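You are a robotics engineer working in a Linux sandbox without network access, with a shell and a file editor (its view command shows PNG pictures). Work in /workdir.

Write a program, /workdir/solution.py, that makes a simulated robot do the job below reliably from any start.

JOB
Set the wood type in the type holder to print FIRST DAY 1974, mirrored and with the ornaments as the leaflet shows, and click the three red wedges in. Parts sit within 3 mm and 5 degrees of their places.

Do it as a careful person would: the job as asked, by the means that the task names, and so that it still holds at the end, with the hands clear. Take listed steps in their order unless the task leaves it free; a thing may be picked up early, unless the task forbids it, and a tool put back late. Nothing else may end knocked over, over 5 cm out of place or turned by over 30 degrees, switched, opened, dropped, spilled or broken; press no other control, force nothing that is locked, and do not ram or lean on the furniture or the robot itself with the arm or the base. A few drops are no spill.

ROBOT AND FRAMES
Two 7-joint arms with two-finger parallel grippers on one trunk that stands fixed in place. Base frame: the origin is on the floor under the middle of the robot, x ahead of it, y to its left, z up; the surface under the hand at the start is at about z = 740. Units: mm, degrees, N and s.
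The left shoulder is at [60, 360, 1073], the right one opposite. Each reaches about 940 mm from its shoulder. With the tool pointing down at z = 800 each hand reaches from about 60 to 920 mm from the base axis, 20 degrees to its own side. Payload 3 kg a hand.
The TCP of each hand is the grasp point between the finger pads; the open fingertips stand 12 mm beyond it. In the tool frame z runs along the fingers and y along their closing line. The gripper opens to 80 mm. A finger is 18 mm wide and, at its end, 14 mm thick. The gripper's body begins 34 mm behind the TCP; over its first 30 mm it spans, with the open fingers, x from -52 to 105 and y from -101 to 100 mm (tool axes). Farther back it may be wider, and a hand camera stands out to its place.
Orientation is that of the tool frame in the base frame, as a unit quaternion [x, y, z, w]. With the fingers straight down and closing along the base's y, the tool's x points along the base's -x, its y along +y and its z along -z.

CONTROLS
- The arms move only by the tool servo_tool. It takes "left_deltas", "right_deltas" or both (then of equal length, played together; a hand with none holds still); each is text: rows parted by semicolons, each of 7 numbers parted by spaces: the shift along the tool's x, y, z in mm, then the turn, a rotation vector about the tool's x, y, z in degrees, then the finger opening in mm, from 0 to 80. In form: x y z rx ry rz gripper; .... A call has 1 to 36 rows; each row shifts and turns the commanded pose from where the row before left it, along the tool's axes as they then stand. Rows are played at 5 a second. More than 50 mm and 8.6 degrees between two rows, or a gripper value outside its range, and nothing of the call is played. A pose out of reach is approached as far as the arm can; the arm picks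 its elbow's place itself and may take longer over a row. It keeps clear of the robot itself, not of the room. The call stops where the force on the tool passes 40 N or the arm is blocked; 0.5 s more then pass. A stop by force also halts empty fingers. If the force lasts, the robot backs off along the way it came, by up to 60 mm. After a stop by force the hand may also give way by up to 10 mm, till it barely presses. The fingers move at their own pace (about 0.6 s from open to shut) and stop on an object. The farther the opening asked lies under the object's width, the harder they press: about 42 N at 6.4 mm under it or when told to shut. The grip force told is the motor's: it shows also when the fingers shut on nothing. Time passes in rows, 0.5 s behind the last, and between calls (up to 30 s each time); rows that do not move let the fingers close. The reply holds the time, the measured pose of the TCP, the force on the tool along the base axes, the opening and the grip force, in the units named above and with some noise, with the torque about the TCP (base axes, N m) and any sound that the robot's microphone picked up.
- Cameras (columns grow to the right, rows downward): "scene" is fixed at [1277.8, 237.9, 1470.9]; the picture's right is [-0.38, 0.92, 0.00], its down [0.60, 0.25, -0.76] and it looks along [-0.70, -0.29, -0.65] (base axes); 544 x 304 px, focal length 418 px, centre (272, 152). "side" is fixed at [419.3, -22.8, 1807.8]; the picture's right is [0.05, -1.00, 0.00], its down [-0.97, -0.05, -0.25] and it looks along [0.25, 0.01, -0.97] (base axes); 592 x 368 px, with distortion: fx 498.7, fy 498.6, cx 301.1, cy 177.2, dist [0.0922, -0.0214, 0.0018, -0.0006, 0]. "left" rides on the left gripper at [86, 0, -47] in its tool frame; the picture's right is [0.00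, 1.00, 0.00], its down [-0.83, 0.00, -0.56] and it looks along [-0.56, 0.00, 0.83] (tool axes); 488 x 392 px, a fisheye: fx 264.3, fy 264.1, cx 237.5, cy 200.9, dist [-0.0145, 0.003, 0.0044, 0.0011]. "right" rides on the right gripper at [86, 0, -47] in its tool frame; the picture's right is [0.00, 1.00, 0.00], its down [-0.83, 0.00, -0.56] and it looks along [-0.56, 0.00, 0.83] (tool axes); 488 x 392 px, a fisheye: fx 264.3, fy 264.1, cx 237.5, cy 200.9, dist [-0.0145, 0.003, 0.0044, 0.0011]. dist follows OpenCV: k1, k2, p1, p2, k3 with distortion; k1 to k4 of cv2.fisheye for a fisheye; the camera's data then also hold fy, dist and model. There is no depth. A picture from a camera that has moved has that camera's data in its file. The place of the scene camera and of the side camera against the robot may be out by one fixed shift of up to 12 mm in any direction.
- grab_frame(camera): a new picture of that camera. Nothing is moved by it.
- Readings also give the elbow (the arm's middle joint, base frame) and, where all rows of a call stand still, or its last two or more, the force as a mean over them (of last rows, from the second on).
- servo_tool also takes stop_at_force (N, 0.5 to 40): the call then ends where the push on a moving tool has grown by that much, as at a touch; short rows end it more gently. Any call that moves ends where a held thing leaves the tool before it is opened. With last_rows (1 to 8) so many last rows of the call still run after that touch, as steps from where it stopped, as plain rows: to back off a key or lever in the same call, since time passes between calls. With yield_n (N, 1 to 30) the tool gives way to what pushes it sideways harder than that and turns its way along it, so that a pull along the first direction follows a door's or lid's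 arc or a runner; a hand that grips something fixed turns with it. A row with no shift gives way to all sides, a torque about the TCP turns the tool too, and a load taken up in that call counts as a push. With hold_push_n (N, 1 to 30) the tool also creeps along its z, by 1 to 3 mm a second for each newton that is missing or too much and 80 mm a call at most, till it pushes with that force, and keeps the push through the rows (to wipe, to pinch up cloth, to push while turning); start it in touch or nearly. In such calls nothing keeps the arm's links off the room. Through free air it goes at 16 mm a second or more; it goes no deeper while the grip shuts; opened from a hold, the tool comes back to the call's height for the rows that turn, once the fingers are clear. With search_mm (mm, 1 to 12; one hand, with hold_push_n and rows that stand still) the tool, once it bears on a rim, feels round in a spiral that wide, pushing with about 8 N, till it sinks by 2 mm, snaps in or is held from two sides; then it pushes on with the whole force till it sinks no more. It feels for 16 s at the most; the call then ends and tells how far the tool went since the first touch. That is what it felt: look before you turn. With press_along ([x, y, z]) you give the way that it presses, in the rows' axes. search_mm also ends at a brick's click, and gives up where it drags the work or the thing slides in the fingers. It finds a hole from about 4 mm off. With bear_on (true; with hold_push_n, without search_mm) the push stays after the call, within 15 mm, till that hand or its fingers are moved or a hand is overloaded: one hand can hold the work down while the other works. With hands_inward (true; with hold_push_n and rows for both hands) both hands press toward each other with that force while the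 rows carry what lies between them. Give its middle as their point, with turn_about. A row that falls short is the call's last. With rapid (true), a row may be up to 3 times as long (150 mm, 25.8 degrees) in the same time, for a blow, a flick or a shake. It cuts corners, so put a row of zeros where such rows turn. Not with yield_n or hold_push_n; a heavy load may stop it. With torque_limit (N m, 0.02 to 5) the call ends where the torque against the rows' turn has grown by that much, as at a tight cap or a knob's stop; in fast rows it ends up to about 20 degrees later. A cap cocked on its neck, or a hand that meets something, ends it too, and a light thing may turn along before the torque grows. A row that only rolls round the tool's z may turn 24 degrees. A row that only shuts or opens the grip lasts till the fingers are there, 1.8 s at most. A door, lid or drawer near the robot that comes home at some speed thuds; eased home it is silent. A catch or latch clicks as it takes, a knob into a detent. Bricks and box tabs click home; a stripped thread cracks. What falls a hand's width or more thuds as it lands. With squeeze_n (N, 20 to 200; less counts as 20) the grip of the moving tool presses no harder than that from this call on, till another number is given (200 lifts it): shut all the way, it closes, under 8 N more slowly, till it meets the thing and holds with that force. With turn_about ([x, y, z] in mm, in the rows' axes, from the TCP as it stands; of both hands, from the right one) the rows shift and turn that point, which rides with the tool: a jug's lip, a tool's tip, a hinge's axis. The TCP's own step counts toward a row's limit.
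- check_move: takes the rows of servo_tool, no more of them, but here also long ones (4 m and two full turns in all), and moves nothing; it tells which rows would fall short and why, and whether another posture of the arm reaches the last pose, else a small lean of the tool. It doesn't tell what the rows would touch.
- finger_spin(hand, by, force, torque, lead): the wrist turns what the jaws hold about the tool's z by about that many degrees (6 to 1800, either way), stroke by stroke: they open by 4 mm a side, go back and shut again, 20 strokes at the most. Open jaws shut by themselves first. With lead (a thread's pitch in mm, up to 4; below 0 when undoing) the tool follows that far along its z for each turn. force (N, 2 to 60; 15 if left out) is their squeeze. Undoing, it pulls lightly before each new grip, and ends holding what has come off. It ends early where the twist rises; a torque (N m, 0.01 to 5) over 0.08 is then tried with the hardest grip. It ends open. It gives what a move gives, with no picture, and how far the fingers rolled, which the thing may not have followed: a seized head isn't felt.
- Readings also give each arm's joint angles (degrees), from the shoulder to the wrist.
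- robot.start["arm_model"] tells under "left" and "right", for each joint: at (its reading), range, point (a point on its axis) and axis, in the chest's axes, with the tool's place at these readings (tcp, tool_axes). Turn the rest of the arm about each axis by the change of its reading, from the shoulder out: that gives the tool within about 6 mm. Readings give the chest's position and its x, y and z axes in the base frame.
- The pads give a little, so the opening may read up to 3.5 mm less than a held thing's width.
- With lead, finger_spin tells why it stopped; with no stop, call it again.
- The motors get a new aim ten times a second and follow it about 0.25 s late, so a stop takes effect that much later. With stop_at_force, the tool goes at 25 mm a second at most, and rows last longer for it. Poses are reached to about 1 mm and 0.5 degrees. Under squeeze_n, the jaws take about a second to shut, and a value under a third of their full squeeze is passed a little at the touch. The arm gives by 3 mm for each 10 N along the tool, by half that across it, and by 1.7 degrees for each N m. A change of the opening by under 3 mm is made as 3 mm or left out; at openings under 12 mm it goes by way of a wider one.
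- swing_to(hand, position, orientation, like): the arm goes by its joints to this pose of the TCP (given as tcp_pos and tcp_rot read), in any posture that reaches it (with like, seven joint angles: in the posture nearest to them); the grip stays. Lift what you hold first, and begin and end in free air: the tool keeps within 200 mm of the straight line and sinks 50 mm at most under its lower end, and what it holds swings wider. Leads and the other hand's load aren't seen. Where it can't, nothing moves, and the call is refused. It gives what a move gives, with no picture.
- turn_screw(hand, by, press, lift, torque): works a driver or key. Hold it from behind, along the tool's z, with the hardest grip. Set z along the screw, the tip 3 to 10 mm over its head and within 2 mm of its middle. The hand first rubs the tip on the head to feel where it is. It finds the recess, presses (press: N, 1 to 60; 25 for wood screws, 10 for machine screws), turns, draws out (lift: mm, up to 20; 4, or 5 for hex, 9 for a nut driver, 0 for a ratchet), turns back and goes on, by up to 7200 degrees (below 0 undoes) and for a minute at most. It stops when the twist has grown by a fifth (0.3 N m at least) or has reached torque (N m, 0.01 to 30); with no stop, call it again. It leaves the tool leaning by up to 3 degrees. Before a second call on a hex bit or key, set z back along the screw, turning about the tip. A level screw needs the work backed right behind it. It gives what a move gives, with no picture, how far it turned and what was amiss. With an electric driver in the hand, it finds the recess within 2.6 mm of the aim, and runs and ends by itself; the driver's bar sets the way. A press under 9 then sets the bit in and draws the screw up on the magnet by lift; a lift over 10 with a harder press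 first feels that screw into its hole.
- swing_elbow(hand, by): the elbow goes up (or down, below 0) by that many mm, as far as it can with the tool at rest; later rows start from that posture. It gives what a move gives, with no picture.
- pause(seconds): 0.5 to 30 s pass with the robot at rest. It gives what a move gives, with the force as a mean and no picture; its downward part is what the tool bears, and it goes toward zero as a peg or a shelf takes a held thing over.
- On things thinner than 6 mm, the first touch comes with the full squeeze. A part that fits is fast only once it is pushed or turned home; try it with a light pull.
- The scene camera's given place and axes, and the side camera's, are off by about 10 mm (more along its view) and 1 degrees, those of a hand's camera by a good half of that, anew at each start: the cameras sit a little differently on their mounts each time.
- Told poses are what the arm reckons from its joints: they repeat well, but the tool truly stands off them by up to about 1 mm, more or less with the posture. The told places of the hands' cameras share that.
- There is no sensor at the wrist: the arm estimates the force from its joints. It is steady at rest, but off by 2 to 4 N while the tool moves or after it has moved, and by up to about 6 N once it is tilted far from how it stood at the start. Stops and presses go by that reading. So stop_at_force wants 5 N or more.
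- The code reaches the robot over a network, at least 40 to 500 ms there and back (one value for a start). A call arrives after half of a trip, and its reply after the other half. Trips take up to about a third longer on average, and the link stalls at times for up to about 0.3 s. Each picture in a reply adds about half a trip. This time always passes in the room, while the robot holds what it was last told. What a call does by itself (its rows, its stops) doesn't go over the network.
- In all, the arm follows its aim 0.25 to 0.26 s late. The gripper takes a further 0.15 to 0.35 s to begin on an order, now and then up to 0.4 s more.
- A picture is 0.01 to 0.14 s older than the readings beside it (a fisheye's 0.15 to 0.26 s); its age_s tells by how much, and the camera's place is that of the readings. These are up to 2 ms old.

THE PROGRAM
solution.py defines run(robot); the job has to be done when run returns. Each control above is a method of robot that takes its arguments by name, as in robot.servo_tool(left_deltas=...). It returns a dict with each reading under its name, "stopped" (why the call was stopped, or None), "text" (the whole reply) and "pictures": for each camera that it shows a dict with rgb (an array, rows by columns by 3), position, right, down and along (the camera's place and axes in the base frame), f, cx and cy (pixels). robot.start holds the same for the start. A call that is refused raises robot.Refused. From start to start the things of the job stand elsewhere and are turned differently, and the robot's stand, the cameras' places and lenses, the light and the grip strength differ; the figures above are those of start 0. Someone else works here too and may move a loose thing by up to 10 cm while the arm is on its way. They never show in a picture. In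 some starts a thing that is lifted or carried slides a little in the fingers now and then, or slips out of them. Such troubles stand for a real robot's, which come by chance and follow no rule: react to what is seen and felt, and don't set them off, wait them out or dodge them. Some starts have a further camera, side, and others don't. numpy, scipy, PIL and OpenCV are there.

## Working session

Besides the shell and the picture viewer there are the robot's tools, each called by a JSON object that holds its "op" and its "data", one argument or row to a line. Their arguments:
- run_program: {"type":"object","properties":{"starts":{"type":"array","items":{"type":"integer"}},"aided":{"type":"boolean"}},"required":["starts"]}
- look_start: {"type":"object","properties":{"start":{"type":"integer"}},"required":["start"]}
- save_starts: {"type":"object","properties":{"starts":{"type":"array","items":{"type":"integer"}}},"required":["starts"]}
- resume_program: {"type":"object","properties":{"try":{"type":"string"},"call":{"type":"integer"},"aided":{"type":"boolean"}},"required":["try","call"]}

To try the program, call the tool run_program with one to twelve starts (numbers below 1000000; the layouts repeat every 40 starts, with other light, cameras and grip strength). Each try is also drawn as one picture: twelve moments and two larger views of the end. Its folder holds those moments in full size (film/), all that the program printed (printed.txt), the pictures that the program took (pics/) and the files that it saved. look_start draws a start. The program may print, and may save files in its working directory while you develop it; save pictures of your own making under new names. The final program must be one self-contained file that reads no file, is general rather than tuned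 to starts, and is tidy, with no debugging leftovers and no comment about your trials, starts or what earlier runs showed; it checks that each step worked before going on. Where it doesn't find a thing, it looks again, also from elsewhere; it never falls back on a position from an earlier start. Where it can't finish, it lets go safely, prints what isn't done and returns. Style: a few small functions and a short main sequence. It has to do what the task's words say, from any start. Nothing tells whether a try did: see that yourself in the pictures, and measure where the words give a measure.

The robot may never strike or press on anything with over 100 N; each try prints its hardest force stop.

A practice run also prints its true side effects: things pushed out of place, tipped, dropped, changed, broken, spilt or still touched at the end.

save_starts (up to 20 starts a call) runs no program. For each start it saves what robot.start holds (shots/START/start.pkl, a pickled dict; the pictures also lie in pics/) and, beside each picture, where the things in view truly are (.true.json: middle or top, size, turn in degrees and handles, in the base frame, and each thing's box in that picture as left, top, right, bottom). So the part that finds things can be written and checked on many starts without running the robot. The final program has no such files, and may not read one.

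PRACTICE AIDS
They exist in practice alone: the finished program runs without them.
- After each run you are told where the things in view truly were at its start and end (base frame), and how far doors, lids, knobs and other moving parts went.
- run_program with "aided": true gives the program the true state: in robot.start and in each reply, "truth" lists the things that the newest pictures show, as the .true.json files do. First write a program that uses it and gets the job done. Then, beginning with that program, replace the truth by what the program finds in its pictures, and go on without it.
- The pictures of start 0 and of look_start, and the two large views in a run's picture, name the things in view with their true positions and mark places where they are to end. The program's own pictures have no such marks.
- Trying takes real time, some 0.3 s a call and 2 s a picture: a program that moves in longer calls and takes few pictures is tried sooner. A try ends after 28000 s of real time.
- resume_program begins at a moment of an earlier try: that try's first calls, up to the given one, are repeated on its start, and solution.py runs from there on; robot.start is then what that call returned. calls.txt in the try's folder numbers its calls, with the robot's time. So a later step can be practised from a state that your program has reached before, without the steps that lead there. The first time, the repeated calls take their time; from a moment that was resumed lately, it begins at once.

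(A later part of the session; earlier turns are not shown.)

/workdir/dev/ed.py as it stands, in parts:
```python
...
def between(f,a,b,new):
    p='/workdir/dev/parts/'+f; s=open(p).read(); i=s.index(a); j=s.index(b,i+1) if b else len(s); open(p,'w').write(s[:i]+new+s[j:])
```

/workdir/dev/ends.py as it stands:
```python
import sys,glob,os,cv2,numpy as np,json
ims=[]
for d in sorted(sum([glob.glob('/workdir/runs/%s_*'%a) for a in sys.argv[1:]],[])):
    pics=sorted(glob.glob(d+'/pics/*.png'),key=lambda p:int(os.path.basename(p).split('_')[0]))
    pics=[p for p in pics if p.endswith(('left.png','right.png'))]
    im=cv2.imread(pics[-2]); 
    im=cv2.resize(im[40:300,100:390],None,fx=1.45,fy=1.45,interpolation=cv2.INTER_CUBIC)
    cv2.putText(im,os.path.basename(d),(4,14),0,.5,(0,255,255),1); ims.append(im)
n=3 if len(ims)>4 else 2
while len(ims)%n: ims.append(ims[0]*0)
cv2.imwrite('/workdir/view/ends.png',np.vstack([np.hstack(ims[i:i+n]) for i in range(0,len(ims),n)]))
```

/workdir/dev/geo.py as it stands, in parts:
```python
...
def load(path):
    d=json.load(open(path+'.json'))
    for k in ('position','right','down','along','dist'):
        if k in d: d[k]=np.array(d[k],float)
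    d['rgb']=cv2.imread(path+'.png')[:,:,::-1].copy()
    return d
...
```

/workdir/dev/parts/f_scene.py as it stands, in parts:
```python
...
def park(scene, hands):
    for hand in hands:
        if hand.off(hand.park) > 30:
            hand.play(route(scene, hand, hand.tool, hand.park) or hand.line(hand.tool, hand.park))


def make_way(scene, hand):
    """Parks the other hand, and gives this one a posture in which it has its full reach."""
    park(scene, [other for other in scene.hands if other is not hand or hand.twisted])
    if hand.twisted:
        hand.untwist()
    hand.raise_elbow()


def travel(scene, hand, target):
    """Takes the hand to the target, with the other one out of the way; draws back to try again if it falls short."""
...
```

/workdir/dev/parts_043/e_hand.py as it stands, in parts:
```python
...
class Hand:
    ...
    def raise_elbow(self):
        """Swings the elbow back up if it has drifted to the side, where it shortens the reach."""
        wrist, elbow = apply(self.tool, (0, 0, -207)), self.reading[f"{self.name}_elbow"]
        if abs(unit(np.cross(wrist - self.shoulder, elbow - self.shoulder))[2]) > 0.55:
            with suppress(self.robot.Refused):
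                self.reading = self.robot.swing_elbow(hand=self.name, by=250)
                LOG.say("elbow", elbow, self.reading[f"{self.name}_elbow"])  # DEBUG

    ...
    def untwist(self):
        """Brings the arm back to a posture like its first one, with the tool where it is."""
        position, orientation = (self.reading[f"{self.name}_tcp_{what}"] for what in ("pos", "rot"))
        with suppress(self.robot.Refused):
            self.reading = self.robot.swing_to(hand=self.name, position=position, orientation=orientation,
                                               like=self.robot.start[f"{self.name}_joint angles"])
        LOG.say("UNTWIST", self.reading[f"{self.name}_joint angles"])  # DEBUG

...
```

{"op": "run_program", "data": {
  "starts": [1001,1002,1003,1004,1005,1006,1007,1008,1009,1010]
}}

```text
start 1001: the program ran to its end; ended at 836 s after 490 calls; force stops 0; side effects: none; picture: runs/043_start1001/film.png
truly, at the start (base frame, mm): type holder middle [700.0, 197.0, 751.0], turned -87.0 degrees; letter f type middle [755.0, -167.0, 752.0], turned -43.0 degrees; letter i type middle [773.0, 58.0, 752.0], turned 146.0 degrees; letter r type middle [653.0, 423.0, 752.0], turned 159.0 degrees; letter s type middle [625.0, 17.0, 752.0], turned -169.0 degrees; letter t type middle [807.0, 351.0, 752.0], turned 87.0 degrees; letter d type middle [571.0, 252.0, 752.0], turned 134.0 degrees; letter a type middle [608.0, 231.0, 752.0], turned -174.0 degrees; letter y type middle [734.0, 400.0, 752.0], turned -154.0 degrees; post horn type middle [505.0, 156.0, 752.0], turned 30.0 degrees; star type middle [576.0, 420.0, 752.0], turned -87.0 degrees; figure one type middle [587.0, 36.0, 752.0], turned 140.0 degrees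; figure nine type middle [764.0, 538.0, 752.0], turned -38.0 degrees; figure seven type middle [768.0, 350.0, 752.0], turned -56.0 degrees; figure four type middle [513.0, 273.0, 752.0], turned 65.0 degrees; star type middle [563.0, 299.0, 752.0], turned 96.0 degrees
truly, at the end (base frame, mm): type holder middle [700.0, 197.0, 751.0], turned -87.0 degrees; letter f type middle [737.0, 141.0, 762.0], turned -87.0 degrees; letter i type middle [737.0, 152.0, 762.0], turned 93.0 degrees; letter r type middle [736.0, 165.0, 762.0], turned -87.0 degrees; letter s type middle [735.0, 180.0, 762.0], turned 94.0 degrees; letter t type middle [734.0, 195.0, 762.0], turned -87.0 degrees; letter d type middle [704.0, 133.0, 762.0], turned -87.0 degrees; letter a type middle [703.0, 150.0, 762.0], turned -86.0 degrees; letter y type middle [702.0, 167.0, 762.0], turned -87.0 degrees; post horn type middle [700.0, 191.0, 762.0], turned -87.0 degrees; star type middle [670.0, 129.0, 762.0], turned -87.0 degrees; figure one type middle [670.0, 143.0, 762.0], turned -87.0 degrees; figure nine type middle [669.0, 155.0, 762.0], turned -87.0 degrees; figure seven type middle [668.0, 169.0, 762.0], turned -87.0 degrees; figure four type middle [667.0, 184.0, 762.0], turned -87.0 degrees; star type middle [666.0, 200.0, 762.0], turned 93.0 degrees
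The type is set and the three wedges have clicked in.

start 1002: the program ran to its end; ended at 1144 s after 446 calls; force stops 0; side effects: tf i on the floor; picture: runs/043_start1002/film.png
truly, at the start (base frame, mm): type holder middle [708.0, 35.0, 751.0], turned 176.0 degrees; letter f type middle [699.0, 144.0, 752.0], turned 157.0 degrees; letter i type middle [762.0, -116.0, 752.0], turned -67.0 degrees; letter r type middle [833.0, 358.0, 752.0], turned 29.0 degrees; letter s type middle [506.0, 73.0, 752.0], turned 106.0 degrees; letter t type middle [523.0, 135.0, 752.0], turned 1.0 degrees; letter d type middle [747.0, -260.0, 752.0], turned 105.0 degrees; letter a type middle [778.0, 172.0, 752.0], turned -144.0 degrees; letter y type middle [898.0, 292.0, 752.0], turned 46.0 degrees; post horn type middle [736.0, -177.0, 752.0], turned 45.0 degrees; star type middle [633.0, 376.0, 752.0], turned -47.0 degrees; figure one type middle [623.0, -146.0, 752.0], turned 47.0 degrees; figure nine type middle [526.0, 337.0, 752.0], turned -130.0 degrees; figure seven type middle [584.0, -120.0, 752.0], turned 154.0 degrees; figure four type middle [738.0, 318.0, 752.0], turned 87.0 degrees; star type middle [697.0, 225.0, 752.0], turned 30.0 degrees
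truly, at the end (base frame, mm): type holder middle [708.0, 35.0, 751.0], turned 176.0 degrees; letter f type middle [651.0, 6.0, 762.0], turned 174.0 degrees; letter i type middle [850.0, 431.0, 5.0], turned -79.0 degrees; letter r type middle [833.0, 358.0, 752.0], turned 29.0 degrees; letter s type middle [506.0, 73.0, 752.0], turned 106.0 degrees; letter t type middle [523.0, 135.0, 752.0], turned 1.0 degrees; letter d type middle [747.0, -260.0, 752.0], turned 105.0 degrees; letter a type middle [778.0, 172.0, 752.0], turned -144.0 degrees; letter y type middle [898.0, 292.0, 752.0], turned 46.0 degrees; post horn type middle [736.0, -177.0, 752.0], turned 45.0 degrees; star type middle [633.0, 376.0, 752.0], turned -47.0 degrees; figure one type middle [623.0, -146.0, 752.0], turned 47.0 degrees; figure nine type middle [526.0, 337.0, 752.0], turned -130.0 degrees; figure seven type middle [584.0, -120.0, 752.0], turned 154.0 degrees; figure four type middle [738.0, 318.0, 752.0], turned 87.0 degrees; star type middle [697.0, 225.0, 752.0], turned 30.0 degrees
While setting the I: the I can't be gripped where it is.
While setting the I: the I has slipped out of the fingers.
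Not done: a I can't be found. Still to be set: ['I', 'R', 'S', 'T', 'D', 'A', 'Y', 'horn', 'star', '1', '9', '7', '4', 'star', 'waves', 'wedge', 'wedge', 'wedge']

start 1003: the program ran to its end; ended at 1385 s after 669 calls; force stops 0; side effects: none; picture: runs/043_start1003/film.png
truly, at the start (base frame, mm): type holder middle [725.0, 140.0, 751.0], turned -90.0 degrees; letter f type middle [641.0, 35.0, 752.0], turned -77.0 degrees; letter i type middle [854.0, 59.0, 752.0], turned -138.0 degrees; letter r type middle [851.0, 345.0, 752.0], turned 64.0 degrees; letter s type middle [624.0, -54.0, 752.0], turned 138.0 degrees; letter t type middle [614.0, 151.0, 752.0], turned -142.0 degrees; letter d type middle [669.0, -65.0, 752.0], turned -75.0 degrees; letter a type middle [799.0, 21.0, 752.0], turned -104.0 degrees; letter y type middle [565.0, 186.0, 752.0], turned -40.0 degrees; post horn type middle [786.0, 299.0, 752.0], turned -62.0 degrees; star type middle [627.0, 396.0, 752.0], turned -101.0 degrees; figure one type middle [803.0, -39.0, 752.0], turned -47.0 degrees; figure nine type middle [521.0, 242.0, 752.0], turned -122.0 degrees; figure seven type middle [621.0, 356.0, 752.0], turned 11.0 degrees; figure four type middle [838.0, 224.0, 752.0], turned 67.0 degrees; star type middle [649.0, 285.0, 752.0], turned -70.0 degrees
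truly, at the end (base frame, mm): type holder middle [725.0, 140.0, 751.0], turned -90.0 degrees; letter f type middle [759.0, 82.0, 762.0], turned -90.0 degrees; letter i type middle [759.0, 94.0, 762.0], turned 90.0 degrees; letter r type middle [758.0, 106.0, 762.0], turned -90.0 degrees; letter s type middle [759.0, 121.0, 762.0], turned 90.0 degrees; letter t type middle [759.0, 136.0, 762.0], turned -90.0 degrees; letter d type middle [725.0, 77.0, 762.0], turned -90.0 degrees; letter a type middle [725.0, 93.0, 762.0], turned -90.0 degrees; letter y type middle [725.0, 110.0, 762.0], turned -90.0 degrees; post horn type middle [725.0, 135.0, 762.0], turned -90.0 degrees; star type middle [692.0, 146.0, 762.0], turned -90.0 degrees; figure one type middle [692.0, 88.0, 762.0], turned -90.0 degrees; figure nine type middle [691.0, 101.0, 762.0], turned -89.0 degrees; figure seven type middle [691.0, 115.0, 762.0], turned -90.0 degrees; figure four type middle [691.0, 130.0, 762.0], turned -90.0 degrees; star type middle [692.0, 74.0, 762.0], turned -90.0 degrees
While setting the F: the F isn't as it was seen before.
While setting the R: the R has slipped out of the fingers.
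While setting the wedge: the wedge has slipped out of the fingers.
The type is set and the three wedges have clicked in.

start 1004: the program ran to its end; ended at 948 s after 524 calls; force stops 0; side effects: none; picture: runs/043_start1004/film.png
truly, at the start (base frame, mm): type holder middle [657.0, -11.0, 751.0], turned -112.0 degrees; letter f type middle [534.0, -160.0, 752.0], turned -33.0 degrees; letter i type middle [781.0, 191.0, 752.0], turned 137.0 degrees; letter r type middle [737.0, 253.0, 752.0], turned -176.0 degrees; letter s type middle [545.0, 96.0, 752.0], turned 2.0 degrees; letter t type middle [629.0, 225.0, 752.0], turned 3.0 degrees; letter d type middle [470.0, -4.0, 752.0], turned 7.0 degrees; letter a type middle [809.0, 87.0, 752.0], turned -174.0 degrees; letter y type middle [812.0, 236.0, 752.0], turned 125.0 degrees; post horn type middle [675.0, -216.0, 752.0], turned 33.0 degrees; star type middle [604.0, 359.0, 752.0], turned 90.0 degrees; figure one type middle [784.0, -49.0, 752.0], turned 30.0 degrees; figure nine type middle [819.0, 294.0, 752.0], turned 168.0 degrees; figure seven type middle [807.0, 10.0, 752.0], turned 88.0 degrees; figure four type middle [463.0, 105.0, 752.0], turned -162.0 degrees; star type middle [735.0, 181.0, 752.0], turned -152.0 degrees
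truly, at the end (base frame, mm): type holder middle [657.0, -11.0, 751.0], turned -112.0 degrees; letter f type middle [666.0, -77.0, 762.0], turned -112.0 degrees; letter i type middle [670.0, -67.0, 762.0], turned 68.0 degrees; letter r type middle [675.0, -55.0, 762.0], turned -112.0 degrees; letter s type middle [681.0, -41.0, 762.0], turned 68.0 degrees; letter t type middle [687.0, -27.0, 762.0], turned -113.0 degrees; letter d type middle [633.0, -70.0, 762.0], turned -112.0 degrees; letter a type middle [639.0, -54.0, 762.0], turned -112.0 degrees; letter y type middle [646.0, -39.0, 762.0], turned -112.0 degrees; post horn type middle [654.0, -16.0, 762.0], turned -112.0 degrees; star type middle [601.0, -60.0, 762.0], turned 67.0 degrees; figure one type middle [606.0, -47.0, 762.0], turned -113.0 degrees; figure nine type middle [611.0, -35.0, 762.0], turned -113.0 degrees; figure seven type middle [616.0, -22.0, 762.0], turned -113.0 degrees; figure four type middle [622.0, -8.0, 762.0], turned -113.0 degrees; star type middle [628.0, 7.0, 762.0], turned 67.0 degrees
While setting the star: the star has slipped out of the fingers.
The type is set and the three wedges have clicked in.

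start 1005: the program ran to its end; ended at 1228 s after 668 calls; force stops 0; side effects: none; picture: runs/043_start1005/film.png
truly, at the start (base frame, mm): type holder middle [814.0, 224.0, 751.0], turned -122.0 degrees; letter f type middle [695.0, 262.0, 752.0], turned -23.0 degrees; letter i type middle [682.0, 161.0, 752.0], turned -48.0 degrees; letter r type middle [734.0, 544.0, 752.0], turned 161.0 degrees; letter s type middle [571.0, 40.0, 752.0], turned 139.0 degrees; letter t type middle [624.0, 272.0, 752.0], turned 159.0 degrees; letter d type middle [747.0, -50.0, 752.0], turned -72.0 degrees; letter a type middle [726.0, 29.0, 752.0], turned 147.0 degrees; letter y type middle [830.0, 435.0, 752.0], turned -23.0 degrees; post horn type middle [557.0, -90.0, 752.0], turned 160.0 degrees; star type middle [765.0, 408.0, 752.0], turned -120.0 degrees; figure one type middle [831.0, 55.0, 752.0], turned -44.0 degrees; figure nine type middle [898.0, 516.0, 752.0], turned -50.0 degrees; figure seven type middle [892.0, 413.0, 752.0], turned -31.0 degrees; figure four type middle [663.0, 361.0, 752.0], turned 68.0 degrees; star type middle [720.0, 388.0, 752.0], turned 47.0 degrees
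truly, at the end (base frame, mm): type holder middle [814.0, 224.0, 751.0], turned -122.0 degrees; letter f type middle [811.0, 156.0, 762.0], turned -122.0 degrees; letter i type middle [818.0, 166.0, 762.0], turned 58.0 degrees; letter r type middle [824.0, 177.0, 762.0], turned -122.0 degrees; letter s type middle [832.0, 189.0, 762.0], turned 58.0 degrees; letter t type middle [839.0, 202.0, 762.0], turned -122.0 degrees; letter d type middle [780.0, 170.0, 762.0], turned -122.0 degrees; letter a type middle [789.0, 183.0, 762.0], turned -122.0 degrees; letter y type middle [798.0, 198.0, 762.0], turned -122.0 degrees; post horn type middle [810.0, 219.0, 762.0], turned -122.0 degrees; star type middle [788.0, 246.0, 762.0], turned -122.0 degrees; figure one type middle [758.0, 196.0, 762.0], turned -122.0 degrees; figure nine type middle [764.0, 207.0, 762.0], turned -122.0 degrees; figure seven type middle [772.0, 219.0, 762.0], turned -122.0 degrees; figure four type middle [779.0, 232.0, 762.0], turned -122.0 degrees; star type middle [750.0, 184.0, 762.0], turned 58.0 degrees
While finding the things: the holder can't be measured.
While setting the 9: the part's face can't be read from there.
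While setting the waves: stopped in row 12 (right hand): the held thing left the tool; the commanded pose is now the measured one.
While setting the wedge: the part's face can't be read from there.
The type is set and the three wedges have clicked in.

start 1006: the program ran to its end; ended at 1008 s after 506 calls; force stops 0; side effects: none; picture: runs/043_start1006/film.png
truly, at the start (base frame, mm): type holder middle [750.0, 160.0, 751.0], turned -93.0 degrees; letter f type middle [582.0, -23.0, 752.0], turned 50.0 degrees; letter i type middle [756.0, 530.0, 752.0], turned -50.0 degrees; letter r type middle [545.0, 467.0, 752.0], turned -149.0 degrees; letter s type middle [693.0, -225.0, 752.0], turned 115.0 degrees; letter t type middle [714.0, 367.0, 752.0], turned -100.0 degrees; letter d type middle [614.0, 199.0, 752.0], turned -93.0 degrees; letter a type middle [558.0, 130.0, 752.0], turned -44.0 degrees; letter y type middle [620.0, 390.0, 752.0], turned -172.0 degrees; post horn type middle [563.0, 245.0, 752.0], turned -131.0 degrees; star type middle [620.0, 455.0, 752.0], turned -122.0 degrees; figure one type middle [837.0, 262.0, 752.0], turned -36.0 degrees; figure nine type middle [770.0, 444.0, 752.0], turned -151.0 degrees; figure seven type middle [795.0, 357.0, 752.0], turned 91.0 degrees; figure four type middle [821.0, 516.0, 752.0], turned 46.0 degrees; star type middle [774.0, 301.0, 752.0], turned -112.0 degrees
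truly, at the end (base frame, mm): type holder middle [751.0, 160.0, 751.0], turned -93.0 degrees; letter f type middle [781.0, 101.0, 762.0], turned -93.0 degrees; letter i type middle [782.0, 112.0, 762.0], turned -93.0 degrees; letter r type middle [782.0, 125.0, 762.0], turned -93.0 degrees; letter s type middle [783.0, 139.0, 762.0], turned 87.0 degrees; letter t type middle [784.0, 154.0, 762.0], turned -93.0 degrees; letter d type middle [747.0, 97.0, 762.0], turned -93.0 degrees; letter a type middle [748.0, 113.0, 762.0], turned -93.0 degrees; letter y type middle [749.0, 130.0, 762.0], turned -93.0 degrees; post horn type middle [750.0, 155.0, 762.0], turned -93.0 degrees; star type middle [713.0, 96.0, 762.0], turned -93.0 degrees; figure one type middle [715.0, 109.0, 762.0], turned -93.0 degrees; figure nine type middle [715.0, 122.0, 762.0], turned -93.0 degrees; figure seven type middle [716.0, 136.0, 762.0], turned -93.0 degrees; figure four type middle [717.0, 151.0, 762.0], turned -93.0 degrees; star type middle [717.0, 168.0, 762.0], turned -93.0 degrees
The type is set and the three wedges have clicked in.

start 1007: the program ran to its end; ended at 855 s after 489 calls; force stops 0; side effects: none; picture: runs/043_start1007/film.png
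truly, at the start (base frame, mm): type holder middle [702.0, -17.0, 751.0], turned 93.0 degrees; letter f type middle [586.0, -158.0, 752.0], turned -65.0 degrees; letter i type middle [502.0, 25.0, 752.0], turned 93.0 degrees; letter r type middle [481.0, 318.0, 752.0], turned 69.0 degrees; letter s type middle [491.0, -208.0, 752.0], turned -80.0 degrees; letter t type middle [777.0, 228.0, 752.0], turned 31.0 degrees; letter d type middle [729.0, -164.0, 752.0], turned -11.0 degrees; letter a type middle [571.0, 2.0, 752.0], turned -17.0 degrees; letter y type middle [567.0, 91.0, 752.0], turned 156.0 degrees; post horn type middle [641.0, -199.0, 752.0], turned 149.0 degrees; star type middle [563.0, 178.0, 752.0], turned 158.0 degrees; figure one type middle [786.0, -140.0, 752.0], turned 175.0 degrees; figure nine type middle [742.0, 366.0, 752.0], turned -108.0 degrees; figure seven type middle [615.0, 59.0, 752.0], turned -81.0 degrees; figure four type middle [617.0, 113.0, 752.0], turned 167.0 degrees; star type middle [733.0, 158.0, 752.0], turned -93.0 degrees
truly, at the end (base frame, mm): type holder middle [702.0, -17.0, 751.0], turned 93.0 degrees; letter f type middle [666.0, 39.0, 762.0], turned 93.0 degrees; letter i type middle [667.0, 27.0, 762.0], turned 92.0 degrees; letter r type middle [667.0, 15.0, 762.0], turned 92.0 degrees; letter s type middle [668.0, 0.0, 762.0], turned -88.0 degrees; letter t type middle [668.0, -15.0, 762.0], turned 92.0 degrees; letter d type middle [699.0, 47.0, 762.0], turned 93.0 degrees; letter a type middle [700.0, 30.0, 762.0], turned 93.0 degrees; letter y type middle [701.0, 13.0, 762.0], turned 93.0 degrees; post horn type middle [701.0, -11.0, 762.0], turned 93.0 degrees; star type middle [732.0, 51.0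, 762.0], turned 93.0 degrees; figure one type middle [733.0, 37.0, 762.0], turned 93.0 degrees; figure nine type middle [734.0, 24.0, 762.0], turned 93.0 degrees; figure seven type middle [735.0, 10.0, 762.0], turned 92.0 degrees; figure four type middle [735.0, -5.0, 762.0], turned 92.0 degrees; star type middle [736.0, -22.0, 762.0], turned -87.0 degrees
The type is set and the three wedges have clicked in.

start 1008: the program ran to its end; ended at 988 s after 514 calls; force stops 0; side effects: none; picture: runs/043_start1008/film.png
truly, at the start (base frame, mm): type holder middle [682.0, 82.0, 751.0], turned -92.0 degrees; letter f type middle [591.0, -77.0, 752.0], turned 125.0 degrees; letter i type middle [780.0, 164.0, 752.0], turned -88.0 degrees; letter r type middle [556.0, 327.0, 752.0], turned 40.0 degrees; letter s type middle [755.0, -77.0, 752.0], turned -177.0 degrees; letter t type middle [547.0, 107.0, 752.0], turned 103.0 degrees; letter d type middle [484.0, 24.0, 752.0], turned -174.0 degrees; letter a type middle [711.0, -268.0, 752.0], turned 45.0 degrees; letter y type middle [561.0, 181.0, 752.0], turned 47.0 degrees; post horn type middle [767.0, -297.0, 752.0], turned 175.0 degrees; star type middle [511.0, 385.0, 752.0], turned -89.0 degrees; figure one type middle [606.0, -127.0, 752.0], turned -43.0 degrees; figure nine type middle [860.0, 357.0, 752.0], turned -79.0 degrees; figure seven type middle [744.0, 223.0, 752.0], turned 27.0 degrees; figure four type middle [697.0, 442.0, 752.0], turned 26.0 degrees; star type middle [675.0, 287.0, 752.0], turned -118.0 degrees
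truly, at the end (base frame, mm): type holder middle [682.0, 82.0, 751.0], turned -92.0 degrees; letter f type middle [714.0, 23.0, 762.0], turned -92.0 degrees; letter i type middle [714.0, 34.0, 762.0], turned -92.0 degrees; letter r type middle [715.0, 47.0, 762.0], turned -92.0 degrees; letter s type middle [715.0, 61.0, 762.0], turned -92.0 degrees; letter t type middle [716.0, 76.0, 762.0], turned -92.0 degrees; letter d type middle [681.0, 18.0, 762.0], turned -91.0 degrees; letter a type middle [681.0, 35.0, 762.0], turned -92.0 degrees; letter y type middle [681.0, 51.0, 762.0], turned -92.0 degrees; post horn type middle [682.0, 76.0, 762.0], turned -92.0 degrees; star type middle [649.0, 88.0, 762.0], turned -92.0 degrees; figure one type middle [647.0, 30.0, 762.0], turned -92.0 degrees; figure nine type middle [648.0, 43.0, 762.0], turned -92.0 degrees; figure seven type middle [648.0, 57.0, 762.0], turned -92.0 degrees; figure four type middle [648.0, 72.0, 762.0], turned -92.0 degrees; star type middle [647.0, 16.0, 762.0], turned -92.0 degrees
While setting the Y: the Y isn't as it was seen before.
The type is set and the three wedges have clicked in.

start 1009: the program ran to its end; ended at 1057 s after 496 calls; force stops 0; side effects: none; picture: runs/043_start1009/film.png
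truly, at the start (base frame, mm): type holder middle [676.0, -19.0, 751.0], turned -93.0 degrees; letter f type middle [525.0, -327.0, 752.0], turned 116.0 degrees; letter i type middle [580.0, 59.0, 752.0], turned 143.0 degrees; letter r type middle [709.0, 257.0, 752.0], turned -141.0 degrees; letter s type middle [660.0, -270.0, 752.0], turned 83.0 degrees; letter t type middle [668.0, 174.0, 752.0], turned 176.0 degrees; letter d type middle [536.0, -85.0, 752.0], turned -35.0 degrees; letter a type middle [517.0, -138.0, 752.0], turned -124.0 degrees; letter y type middle [626.0, 163.0, 752.0], turned 146.0 degrees; post horn type middle [752.0, -274.0, 752.0], turned 8.0 degrees; star type middle [498.0, 162.0, 752.0], turned -106.0 degrees; figure one type middle [570.0, -127.0, 752.0], turned 159.0 degrees; figure nine type middle [650.0, 362.0, 752.0], turned -50.0 degrees; figure seven type middle [851.0, 261.0, 752.0], turned 5.0 degrees; figure four type middle [505.0, 197.0, 752.0], turned 89.0 degrees; star type middle [731.0, 151.0, 752.0], turned -115.0 degrees
truly, at the end (base frame, mm): type holder middle [676.0, -19.0, 751.0], turned -93.0 degrees; letter f type middle [706.0, -78.0, 762.0], turned -93.0 degrees; letter i type middle [707.0, -67.0, 762.0], turned 87.0 degrees; letter r type middle [708.0, -54.0, 762.0], turned -93.0 degrees; letter s type middle [709.0, -39.0, 762.0], turned 87.0 degrees; letter t type middle [710.0, -24.0, 762.0], turned -93.0 degrees; letter d type middle [673.0, -82.0, 762.0], turned -93.0 degrees; letter a type middle [674.0, -66.0, 762.0], turned -93.0 degrees; letter y type middle [675.0, -49.0, 762.0], turned -93.0 degrees; post horn type middle [676.0, -24.0, 762.0], turned -93.0 degrees; star type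 middle [643.0, -12.0, 762.0], turned -93.0 degrees; figure one type middle [641.0, -70.0, 762.0], turned -93.0 degrees; figure nine type middle [641.0, -57.0, 762.0], turned -93.0 degrees; figure seven type middle [641.0, -43.0, 762.0], turned -93.0 degrees; figure four type middle [642.0, -28.0, 762.0], turned -93.0 degrees; star type middle [640.0, -83.0, 762.0], turned -93.0 degrees
The type is set and the three wedges have clicked in.

start 1010: the program ran to its end; ended at 938 s after 496 calls; force stops 0; side effects: none; picture: runs/043_start1010/film.png
truly, at the start (base frame, mm): type holder middle [656.0, 15.0, 751.0], turned -169.0 degrees; letter f type middle [705.0, -348.0, 752.0], turned -156.0 degrees; letter i type middle [610.0, 122.0, 752.0], turned -139.0 degrees; letter r type middle [648.0, 116.0, 752.0], turned 13.0 degrees; letter s type middle [655.0, -314.0, 752.0], turned 95.0 degrees; letter t type middle [614.0, -84.0, 752.0], turned 91.0 degrees; letter d type middle [604.0, -237.0, 752.0], turned -163.0 degrees; letter a type middle [679.0, -274.0, 752.0], turned -14.0 degrees; letter y type middle [786.0, 326.0, 752.0], turned 18.0 degrees; post horn type middle [791.0, -18.0, 752.0], turned -19.0 degrees; star type middle [658.0, 319.0, 752.0], turned -99.0 degrees; figure one type middle [552.0, -302.0, 752.0], turned -77.0 degrees; figure nine type middle [510.0, 308.0, 752.0], turned 144.0 degrees; figure seven type middle [689.0, 234.0, 752.0], turned -146.0 degrees; figure four type middle [847.0, 334.0, 752.0], turned -62.0 degrees; star type middle [744.0, 118.0, 752.0], turned -148.0 degrees
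truly, at the end (base frame, mm): type holder middle [656.0, 15.0, 751.0], turned -169.0 degrees; letter f type middle [606.0, -29.0, 762.0], turned -169.0 degrees; letter i type middle [617.0, -27.0, 762.0], turned -169.0 degrees; letter r type middle [629.0, -24.0, 762.0], turned -169.0 degrees; letter s type middle [644.0, -22.0, 762.0], turned 11.0 degrees; letter t type middle [659.0, -19.0, 762.0], turned -169.0 degrees; letter d type middle [593.0, 3.0, 762.0], turned -169.0 degrees; letter a type middle [610.0, 6.0, 762.0], turned -169.0 degrees; letter y type middle [626.0, 9.0, 762.0], turned -169.0 degrees; post horn type middle [651.0, 13.0, 762.0], turned -169.0 degrees; star type middle [656.0, 49.0, 762.0], turned -169.0 degrees; figure one type middle [598.0, 38.0, 762.0], turned -169.0 degrees; figure nine type middle [611.0, 40.0, 762.0], turned -169.0 degrees; figure seven type middle [625.0, 43.0, 762.0], turned -169.0 degrees; figure four type middle [640.0, 46.0, 762.0], turned -169.0 degrees; star type middle [585.0, 36.0, 762.0], turned 10.0 degrees
While setting the horn: the horn isn't as it was seen before.
The type is set and the three wedges have clicked in.
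```

```bash
cd /workdir/dev; python ends.py 043; ls ../runs/043_start1002/pics | grep png | sort -n | tr '\n' ' '; sed -n '60,200p' ../runs/043_start1002/calls.txt | awk '{printf "%s:%s:%s ", $1,$2,substr($4,1,5)}'; cat ../runs/043_start1002/pics/$(ls ../runs/043_start1002/pics | grep json | sort -n | sed -n 40p)
```

```text
000_left.png 000_right.png 000_scene.png 000_side.png 003_left.png 007_right.png 011_left.png 013_left.png 016_left.png 018_left.png 020_left.png 023_left.png 025_left.png 027_left.png 030_left.png 034_right.png 036_right.png 038_right.png 041_right.png 043_right.png 045_right.png 048_right.png 050_right.png 052_right.png 055_right.png 057_right.png 059_right.png 062_right.png 064_right.png 068_left.png 071_left.png 073_left.png 075_left.png 078_left.png 082_left.png 089_left.png 098_left.png 103_right.png 110_right.png 120_right.png 124_left.png 126_left.png 128_left.png 133_left.png 141_left.png 143_left.png 146_left.png 148_left.png 150_left.png 154_left.png 162_left.png 169_right.png 172_right.png 175_right.png 180_left.png 192_left.png 194_left.png 196_left.png 198_left.png 201_left.png 203_left.png 205_left.png 207_left.png 211_right.png 213_right.png 215_right.png 219_left.png 221_left.png 223_left.png 225_left.png 227_left.png 229_left.png 231_left.png 233_left.png 235_left.png 239_right.png 241_right.png 243_right.png 246_right.png 248_right.png 250_right.png 252_right.png 254_right.png 256_right.png 260_left.png 262_left.png 264_left.png 266_left.png 268_left.png 271_left.png 274_right.png 276_right.png 278_right.png 281_right.png 283_right.png 285_right.png 288_left.png 290_left.png 293_left.png 296_right.png 298_right.png 300_right.png 304_left.png 306_left.png 308_left.png 310_left.png 312_left.png 314_left.png 316_left.png 318_left.png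 320_left.png 323_right.png 325_right.png 327_right.png 329_right.png 331_right.png 333_right.png 336_right.png 338_right.png 340_right.png 343_right.png 345_right.png 347_right.png 350_right.png 353_left.png 357_left.png 360_right.png 363_left.png 365_left.png 368_right.png 370_right.png 372_right.png 375_right.png 377_right.png 379_right.png 381_right.png 383_right.png 385_right.png 389_left.png 391_left.png 393_left.png 396_right.png 398_right.png 400_right.png 404_left.png 406_left.png 408_left.png 410_left.png 412_left.png 414_left.png 416_left.png 418_left.png 420_left.png 423_right.png 425_right.png 427_right.png 429_right.png 431_right.png 433_right.png 435_right.png 437_right.png 439_right.png 442_right.png 444_right.png 446_right.png 449_left.png 451_left.png 453_left.png 455_left.png 457_left.png 459_left.png 461_left.png 465_right.png 467_right.png 470_right.png 473_left.png 475_left.png 477_left.png 480_right.png 482_right.png 485_right.png 489_left.png 491_left.png 493_left.png 60:78.7:servo 61:78.8:grab_ 62:81.3:servo 63:81.4:grab_ 64:83.8:servo 65:84.0:grab_ 66:114.1:check 67:117.4:servo 68:117.5:grab_ 69:121.2:servo 70:122.6:servo 71:124.2:servo 72:125.5:servo 73:127.5:servo 74:127.6:grab_ 75:129.7:servo 76:132.7:servo 77:134.3:servo 78:135.5:servo 79:136.6:servo 80:138.0:servo 81:138.1:grab_ 82:142.7:servo 83:142.8:check 84:146.8:servo 85:146.9:grab_ 86:150.5:servo 87:151.9:servo 88:153.5:servo 89:154.7:servo 90:159.2:servo 91:159.3:grab_ 92:165.8:servo 93:169.0:servo 94:170.8:servo 95:171.8:servo 96:173.5:servo 97:174.5:servo 98:176.2:servo 99:176.3:grab_ 100:182.5:servo 101:186.3:servo 102:186.4:grab_ 103:190.1:servo 104:190.3:grab_ 105:196.0:servo 106:196.1:grab_ 107:226.2:check 108:231.1:servo 109:232.7:servo 110:232.8:grab_ 111:234.4:servo 112:236.0:servo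 113:241.4:servo 114:244.0:servo 115:245.3:servo 116:248.3:servo 117:248.4:grab_ 118:252.1:servo 119:252.2:grab_ 120:256.6:servo 121:256.7:grab_ 122:260.4:servo 123:260.5:grab_ 124:266.2:servo 125:266.3:grab_ 126:283.9:check 127:288.7:servo 128:288.8:grab_ 129:290.9:servo 130:292.3:servo 131:294.0:servo 132:295.2:servo 133:296.2:check 134:299.4:servo 135:299.5:grab_ 136:302.6:servo 137:304.7:servo 138:306.3:servo 139:307.7:servo 140:311.5:servo 141:315.1:servo 142:315.2:grab_ 143:318.9:servo 144:319.0:grab_ 145:320.6:swing 146:326.2:servo 147:326.3:grab_ 148:337.9:servo 149:338.0:check 150:342.0:servo 151:342.1:grab_ 152:344.1:servo 153:345.6:servo 154:347.2:servo 155:348.6:servo 156:353.3:servo 157:355.0:swing 158:355.1:check 159:356.3:servo 160:357.9:pause 161:359.7:servo 162:359.8:grab_ 163:363.5:servo 164:363.6:grab_ 165:368.9:servo 166:369.0:grab_ 167:372.7:servo 168:372.8:grab_ 169:378.5:servo 170:378.6:grab_ 171:382.2:servo 172:382.3:grab_ 173:386.0:servo 174:386.1:grab_ 175:391.8:servo 176:391.9:grab_ 177:403.2:servo 178:406.6:servo 179:406.7:grab_ 180:410.4:servo 181:410.5:grab_ 182:416.2:servo 183:416.3:grab_ 184:426.6:servo 185:428.6:servo 186:428.7:grab_ 187:430.6:servo 188:430.7:grab_ 189:432.6:servo 190:432.8:grab_ 191:434.6:servo 192:434.8:grab_ 193:436.6:servo 194:436.7:grab_ 195:438.6:servo 196:438.7:grab_ 197:440.6:servo 198:440.8:grab_ 199:442.7:servo 200:442.8:grab_ {"position": [695.2, 2.1, 863.3], "right": [-0.0831, -0.9966, 0.0002], "down": [-0.8578, 0.0717, 0.5089], "along": [-0.5071, 0.0421, -0.8609], "f": 264.3, "cx": 237.5, "cy": 200.9, "fy": 264.1, "dist": [-0.0145, 0.003, 0.0044, 0.0011], "model": "fisheye", "age_s": 0.26}
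```

View /workdir/view/ends.png

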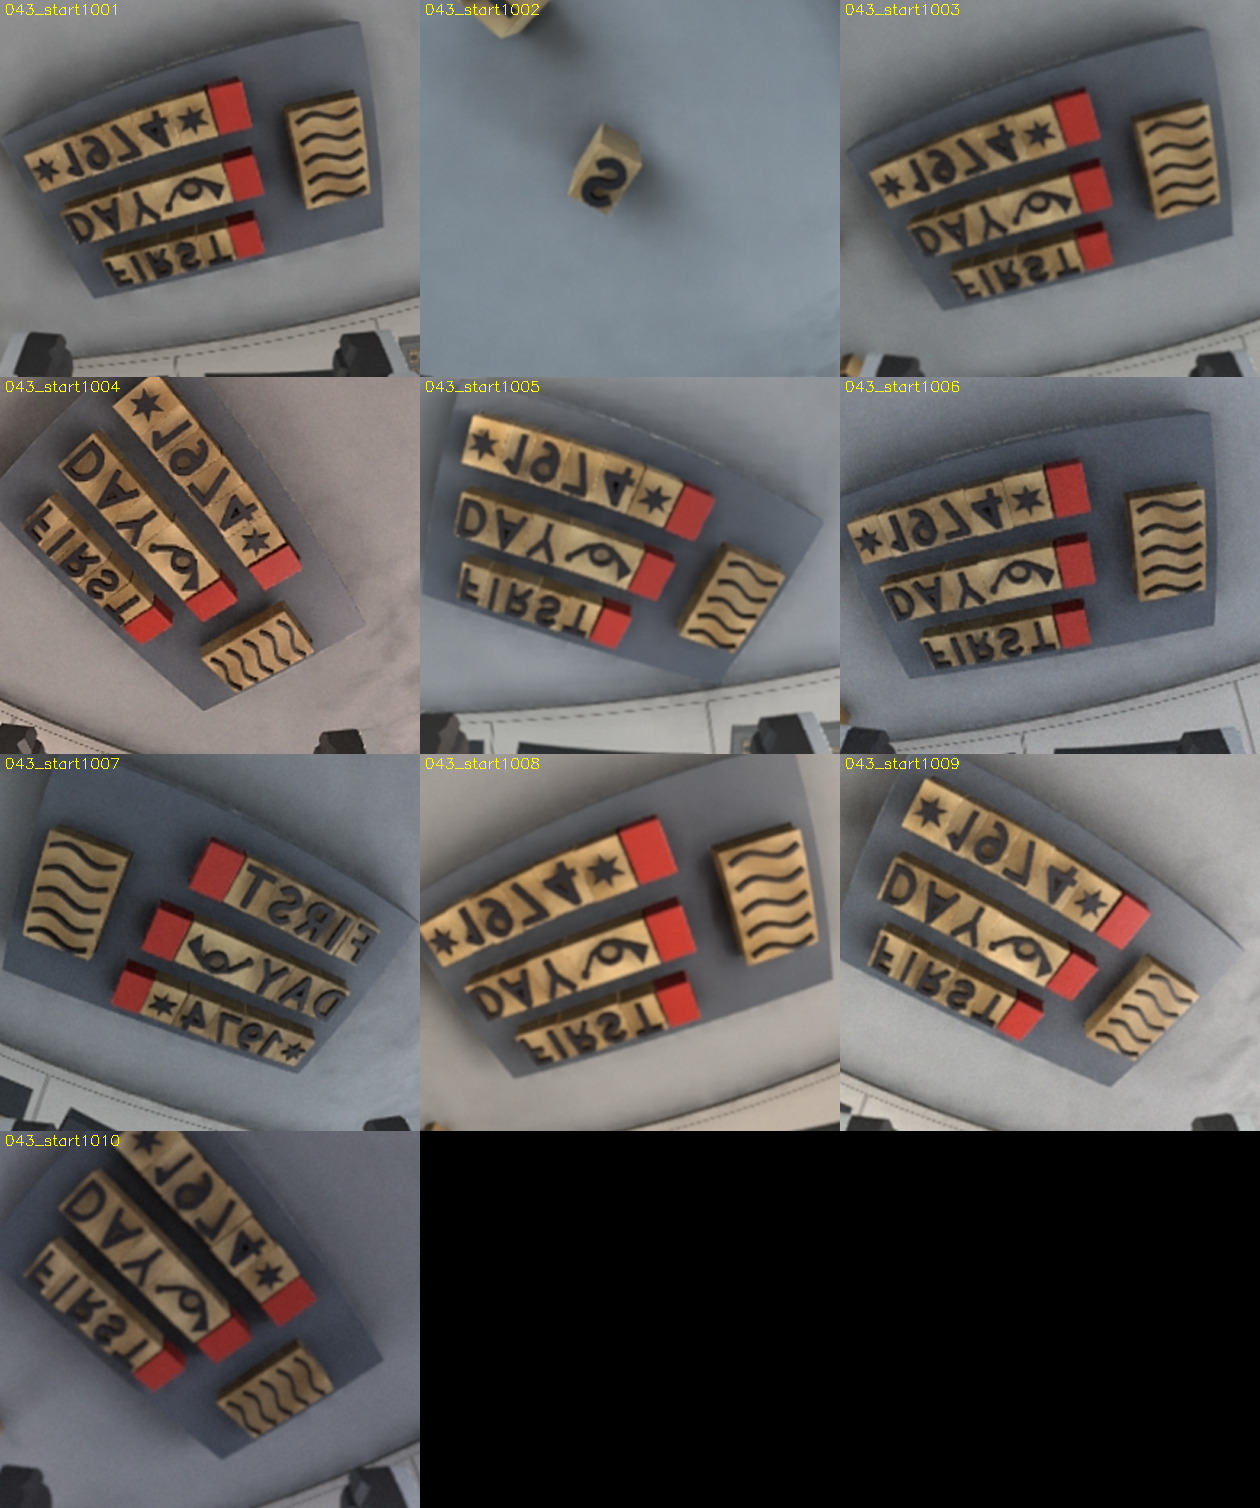

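View /workdir/runs/043_start1002/film.png

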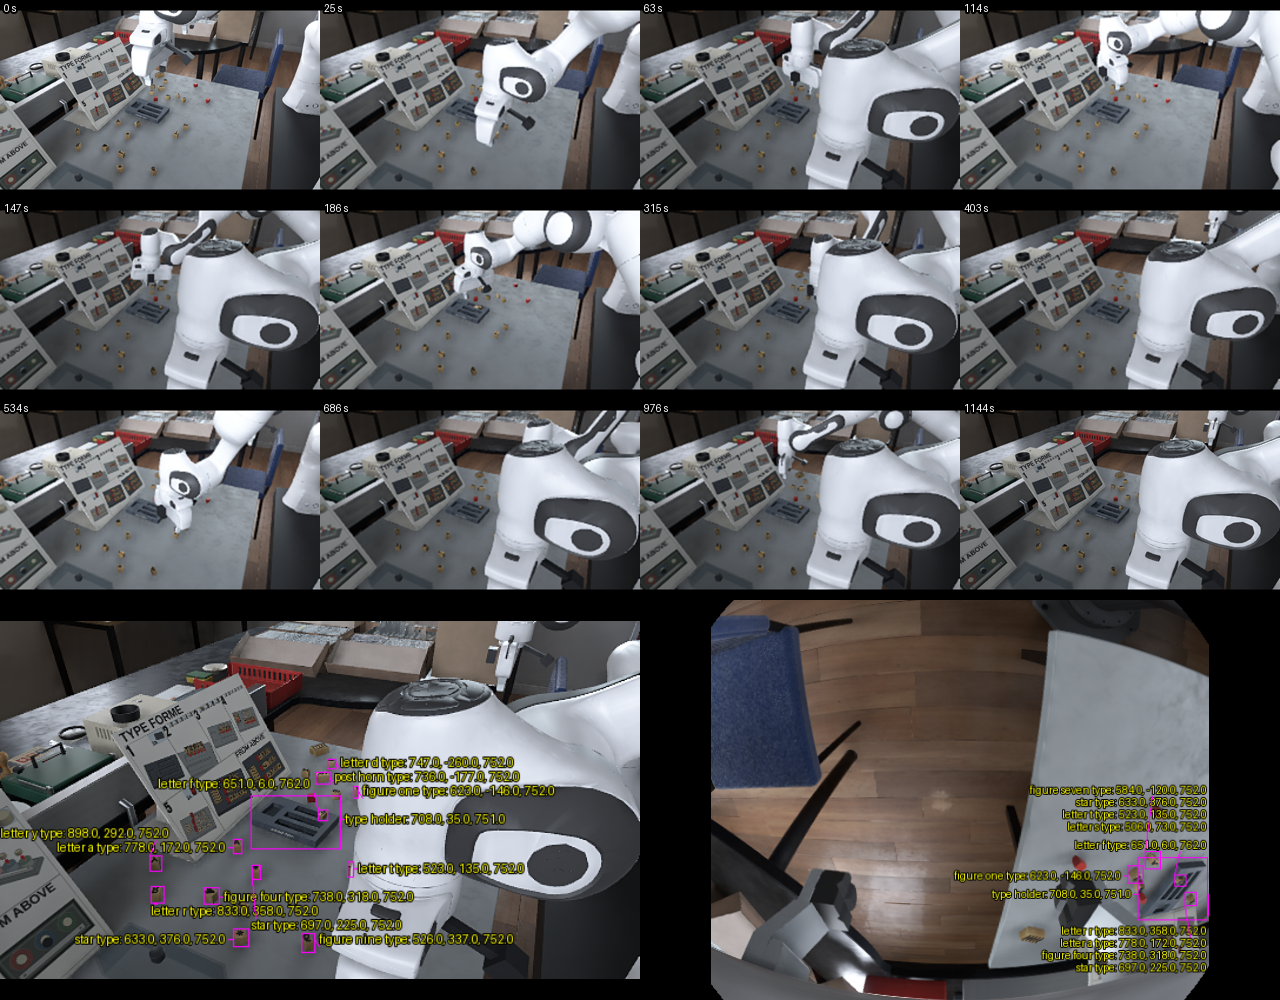

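```bash
cd /workdir/dev; cat > pics.py <<'EOF'
import sys,glob,os,cv2,numpy as np,json
d='/workdir/runs/'+sys.argv[1]; ims=[]
for n in sys.argv[2:]:
    p=glob.glob(d+'/pics/%03d_*.png'%int(n))[0]; j=json.load(open(p[:-3]+'json')); print(n,j['position'],j['along'])
    im=cv2.resize(cv2.imread(p)[70:340,110:380],None,fx=1.15,fy=1.15,interpolation=cv2.INTER_CUBIC)
    cv2.putText(im,os.path.basename(p),(4,14),0,.5,(0,255,255),1); ims.append(im)
while len(ims)%4: ims.append(ims[0]*0)
cv2.imwrite('/workdir/view/a.png',np.vstack([np.hstack(ims[i:i+4]) for i in range(0,len(ims),4)]))
EOF
python pics.py 043_start1002 103 110 120 124 126 128 133 141 143 146 148 150 154 162 169 172 175 180 192 194
```

```text
103 [790.7, -182.1, 869.2] [-0.1765, 0.3977, -0.9003]
110 [634.4, 6.8, 876.0] [0.364, -0.0327, -0.9308]
120 [695.2, 2.1, 863.3] [-0.5071, 0.0421, -0.8609]
124 [616.4, 34.0, 875.0] [0.4853, -0.2822, -0.8276]
126 [702.6, 48.2, 878.9] [-0.3655, -0.4238, -0.8287]
128 [630.0, -37.5, 878.7] [0.3582, 0.4266, -0.8304]
133 [681.6, 43.9, 857.8] [-0.045, -0.5662, -0.823]
141 [599.5, 55.5, 958.3] [0.4875, -0.28, -0.827]
143 [757.6, 84.4, 958.4] [-0.3602, -0.434, -0.8258]
146 [640.5, 35.7, 878.1] [0.4898, -0.2749, -0.8274]
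148 [724.8, 51.6, 878.7] [-0.3562, -0.4324, -0.8284]
150 [653.8, -34.6, 877.9] [0.357, 0.4301, -0.8292]
154 [697.7, 88.3, 858.8] [-0.0486, -0.5577, -0.8286]
162 [456.7, 14.4, 857.6] [0.5579, -0.0942, -0.8245]
169 [492.8, -35.2, 876.0] [0.4518, 0.3366, -0.8262]
172 [581.0, -39.3, 877.5] [-0.4097, 0.3814, -0.8286]
175 [498.7, 37.0, 877.1] [0.4091, -0.3822, -0.8286]
180 [562.1, 126.0, 821.6] [-0.1353, -0.8309, -0.5398]
192 [266.6, 413.2, 957.9] [0.5444, 0.1347, -0.828]
194 [362.7, 543.6, 957.8] [0.042, -0.5606, -0.8269]
```

View /workdir/view/a.png

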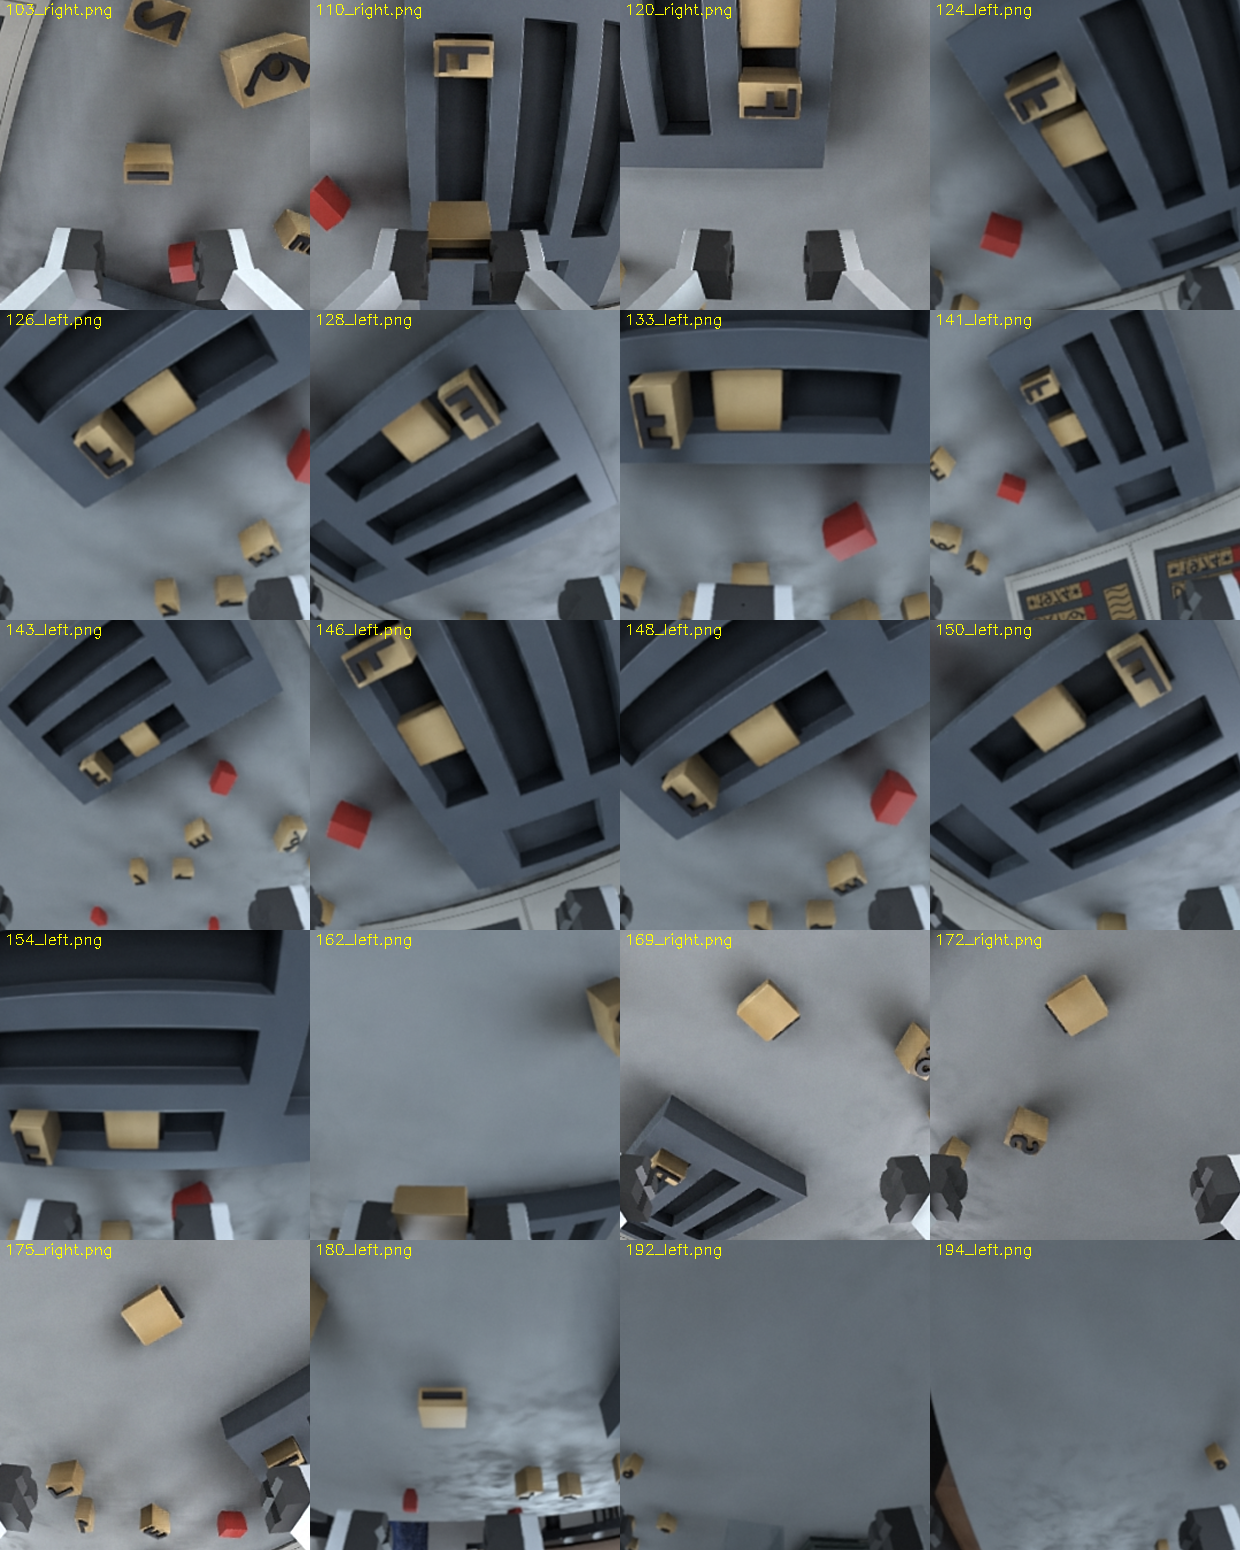

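```bash
cd /workdir/dev; python - <<'EOF'
from ed import *
between('f_scene.py','def make_way(','def travel(','''def make_way(scene, hand):
    """Parks the other hand, and gives this one a posture in which it has its full reach."""
    park(scene, [other for other in scene.hands if other is not hand])
    if hand.twisted and not hand.held:
        park(scene, [hand])
        hand.untwist()
    hand.raise_elbow()


''')
EOF
sh build.sh
```

```text
(no output)
```

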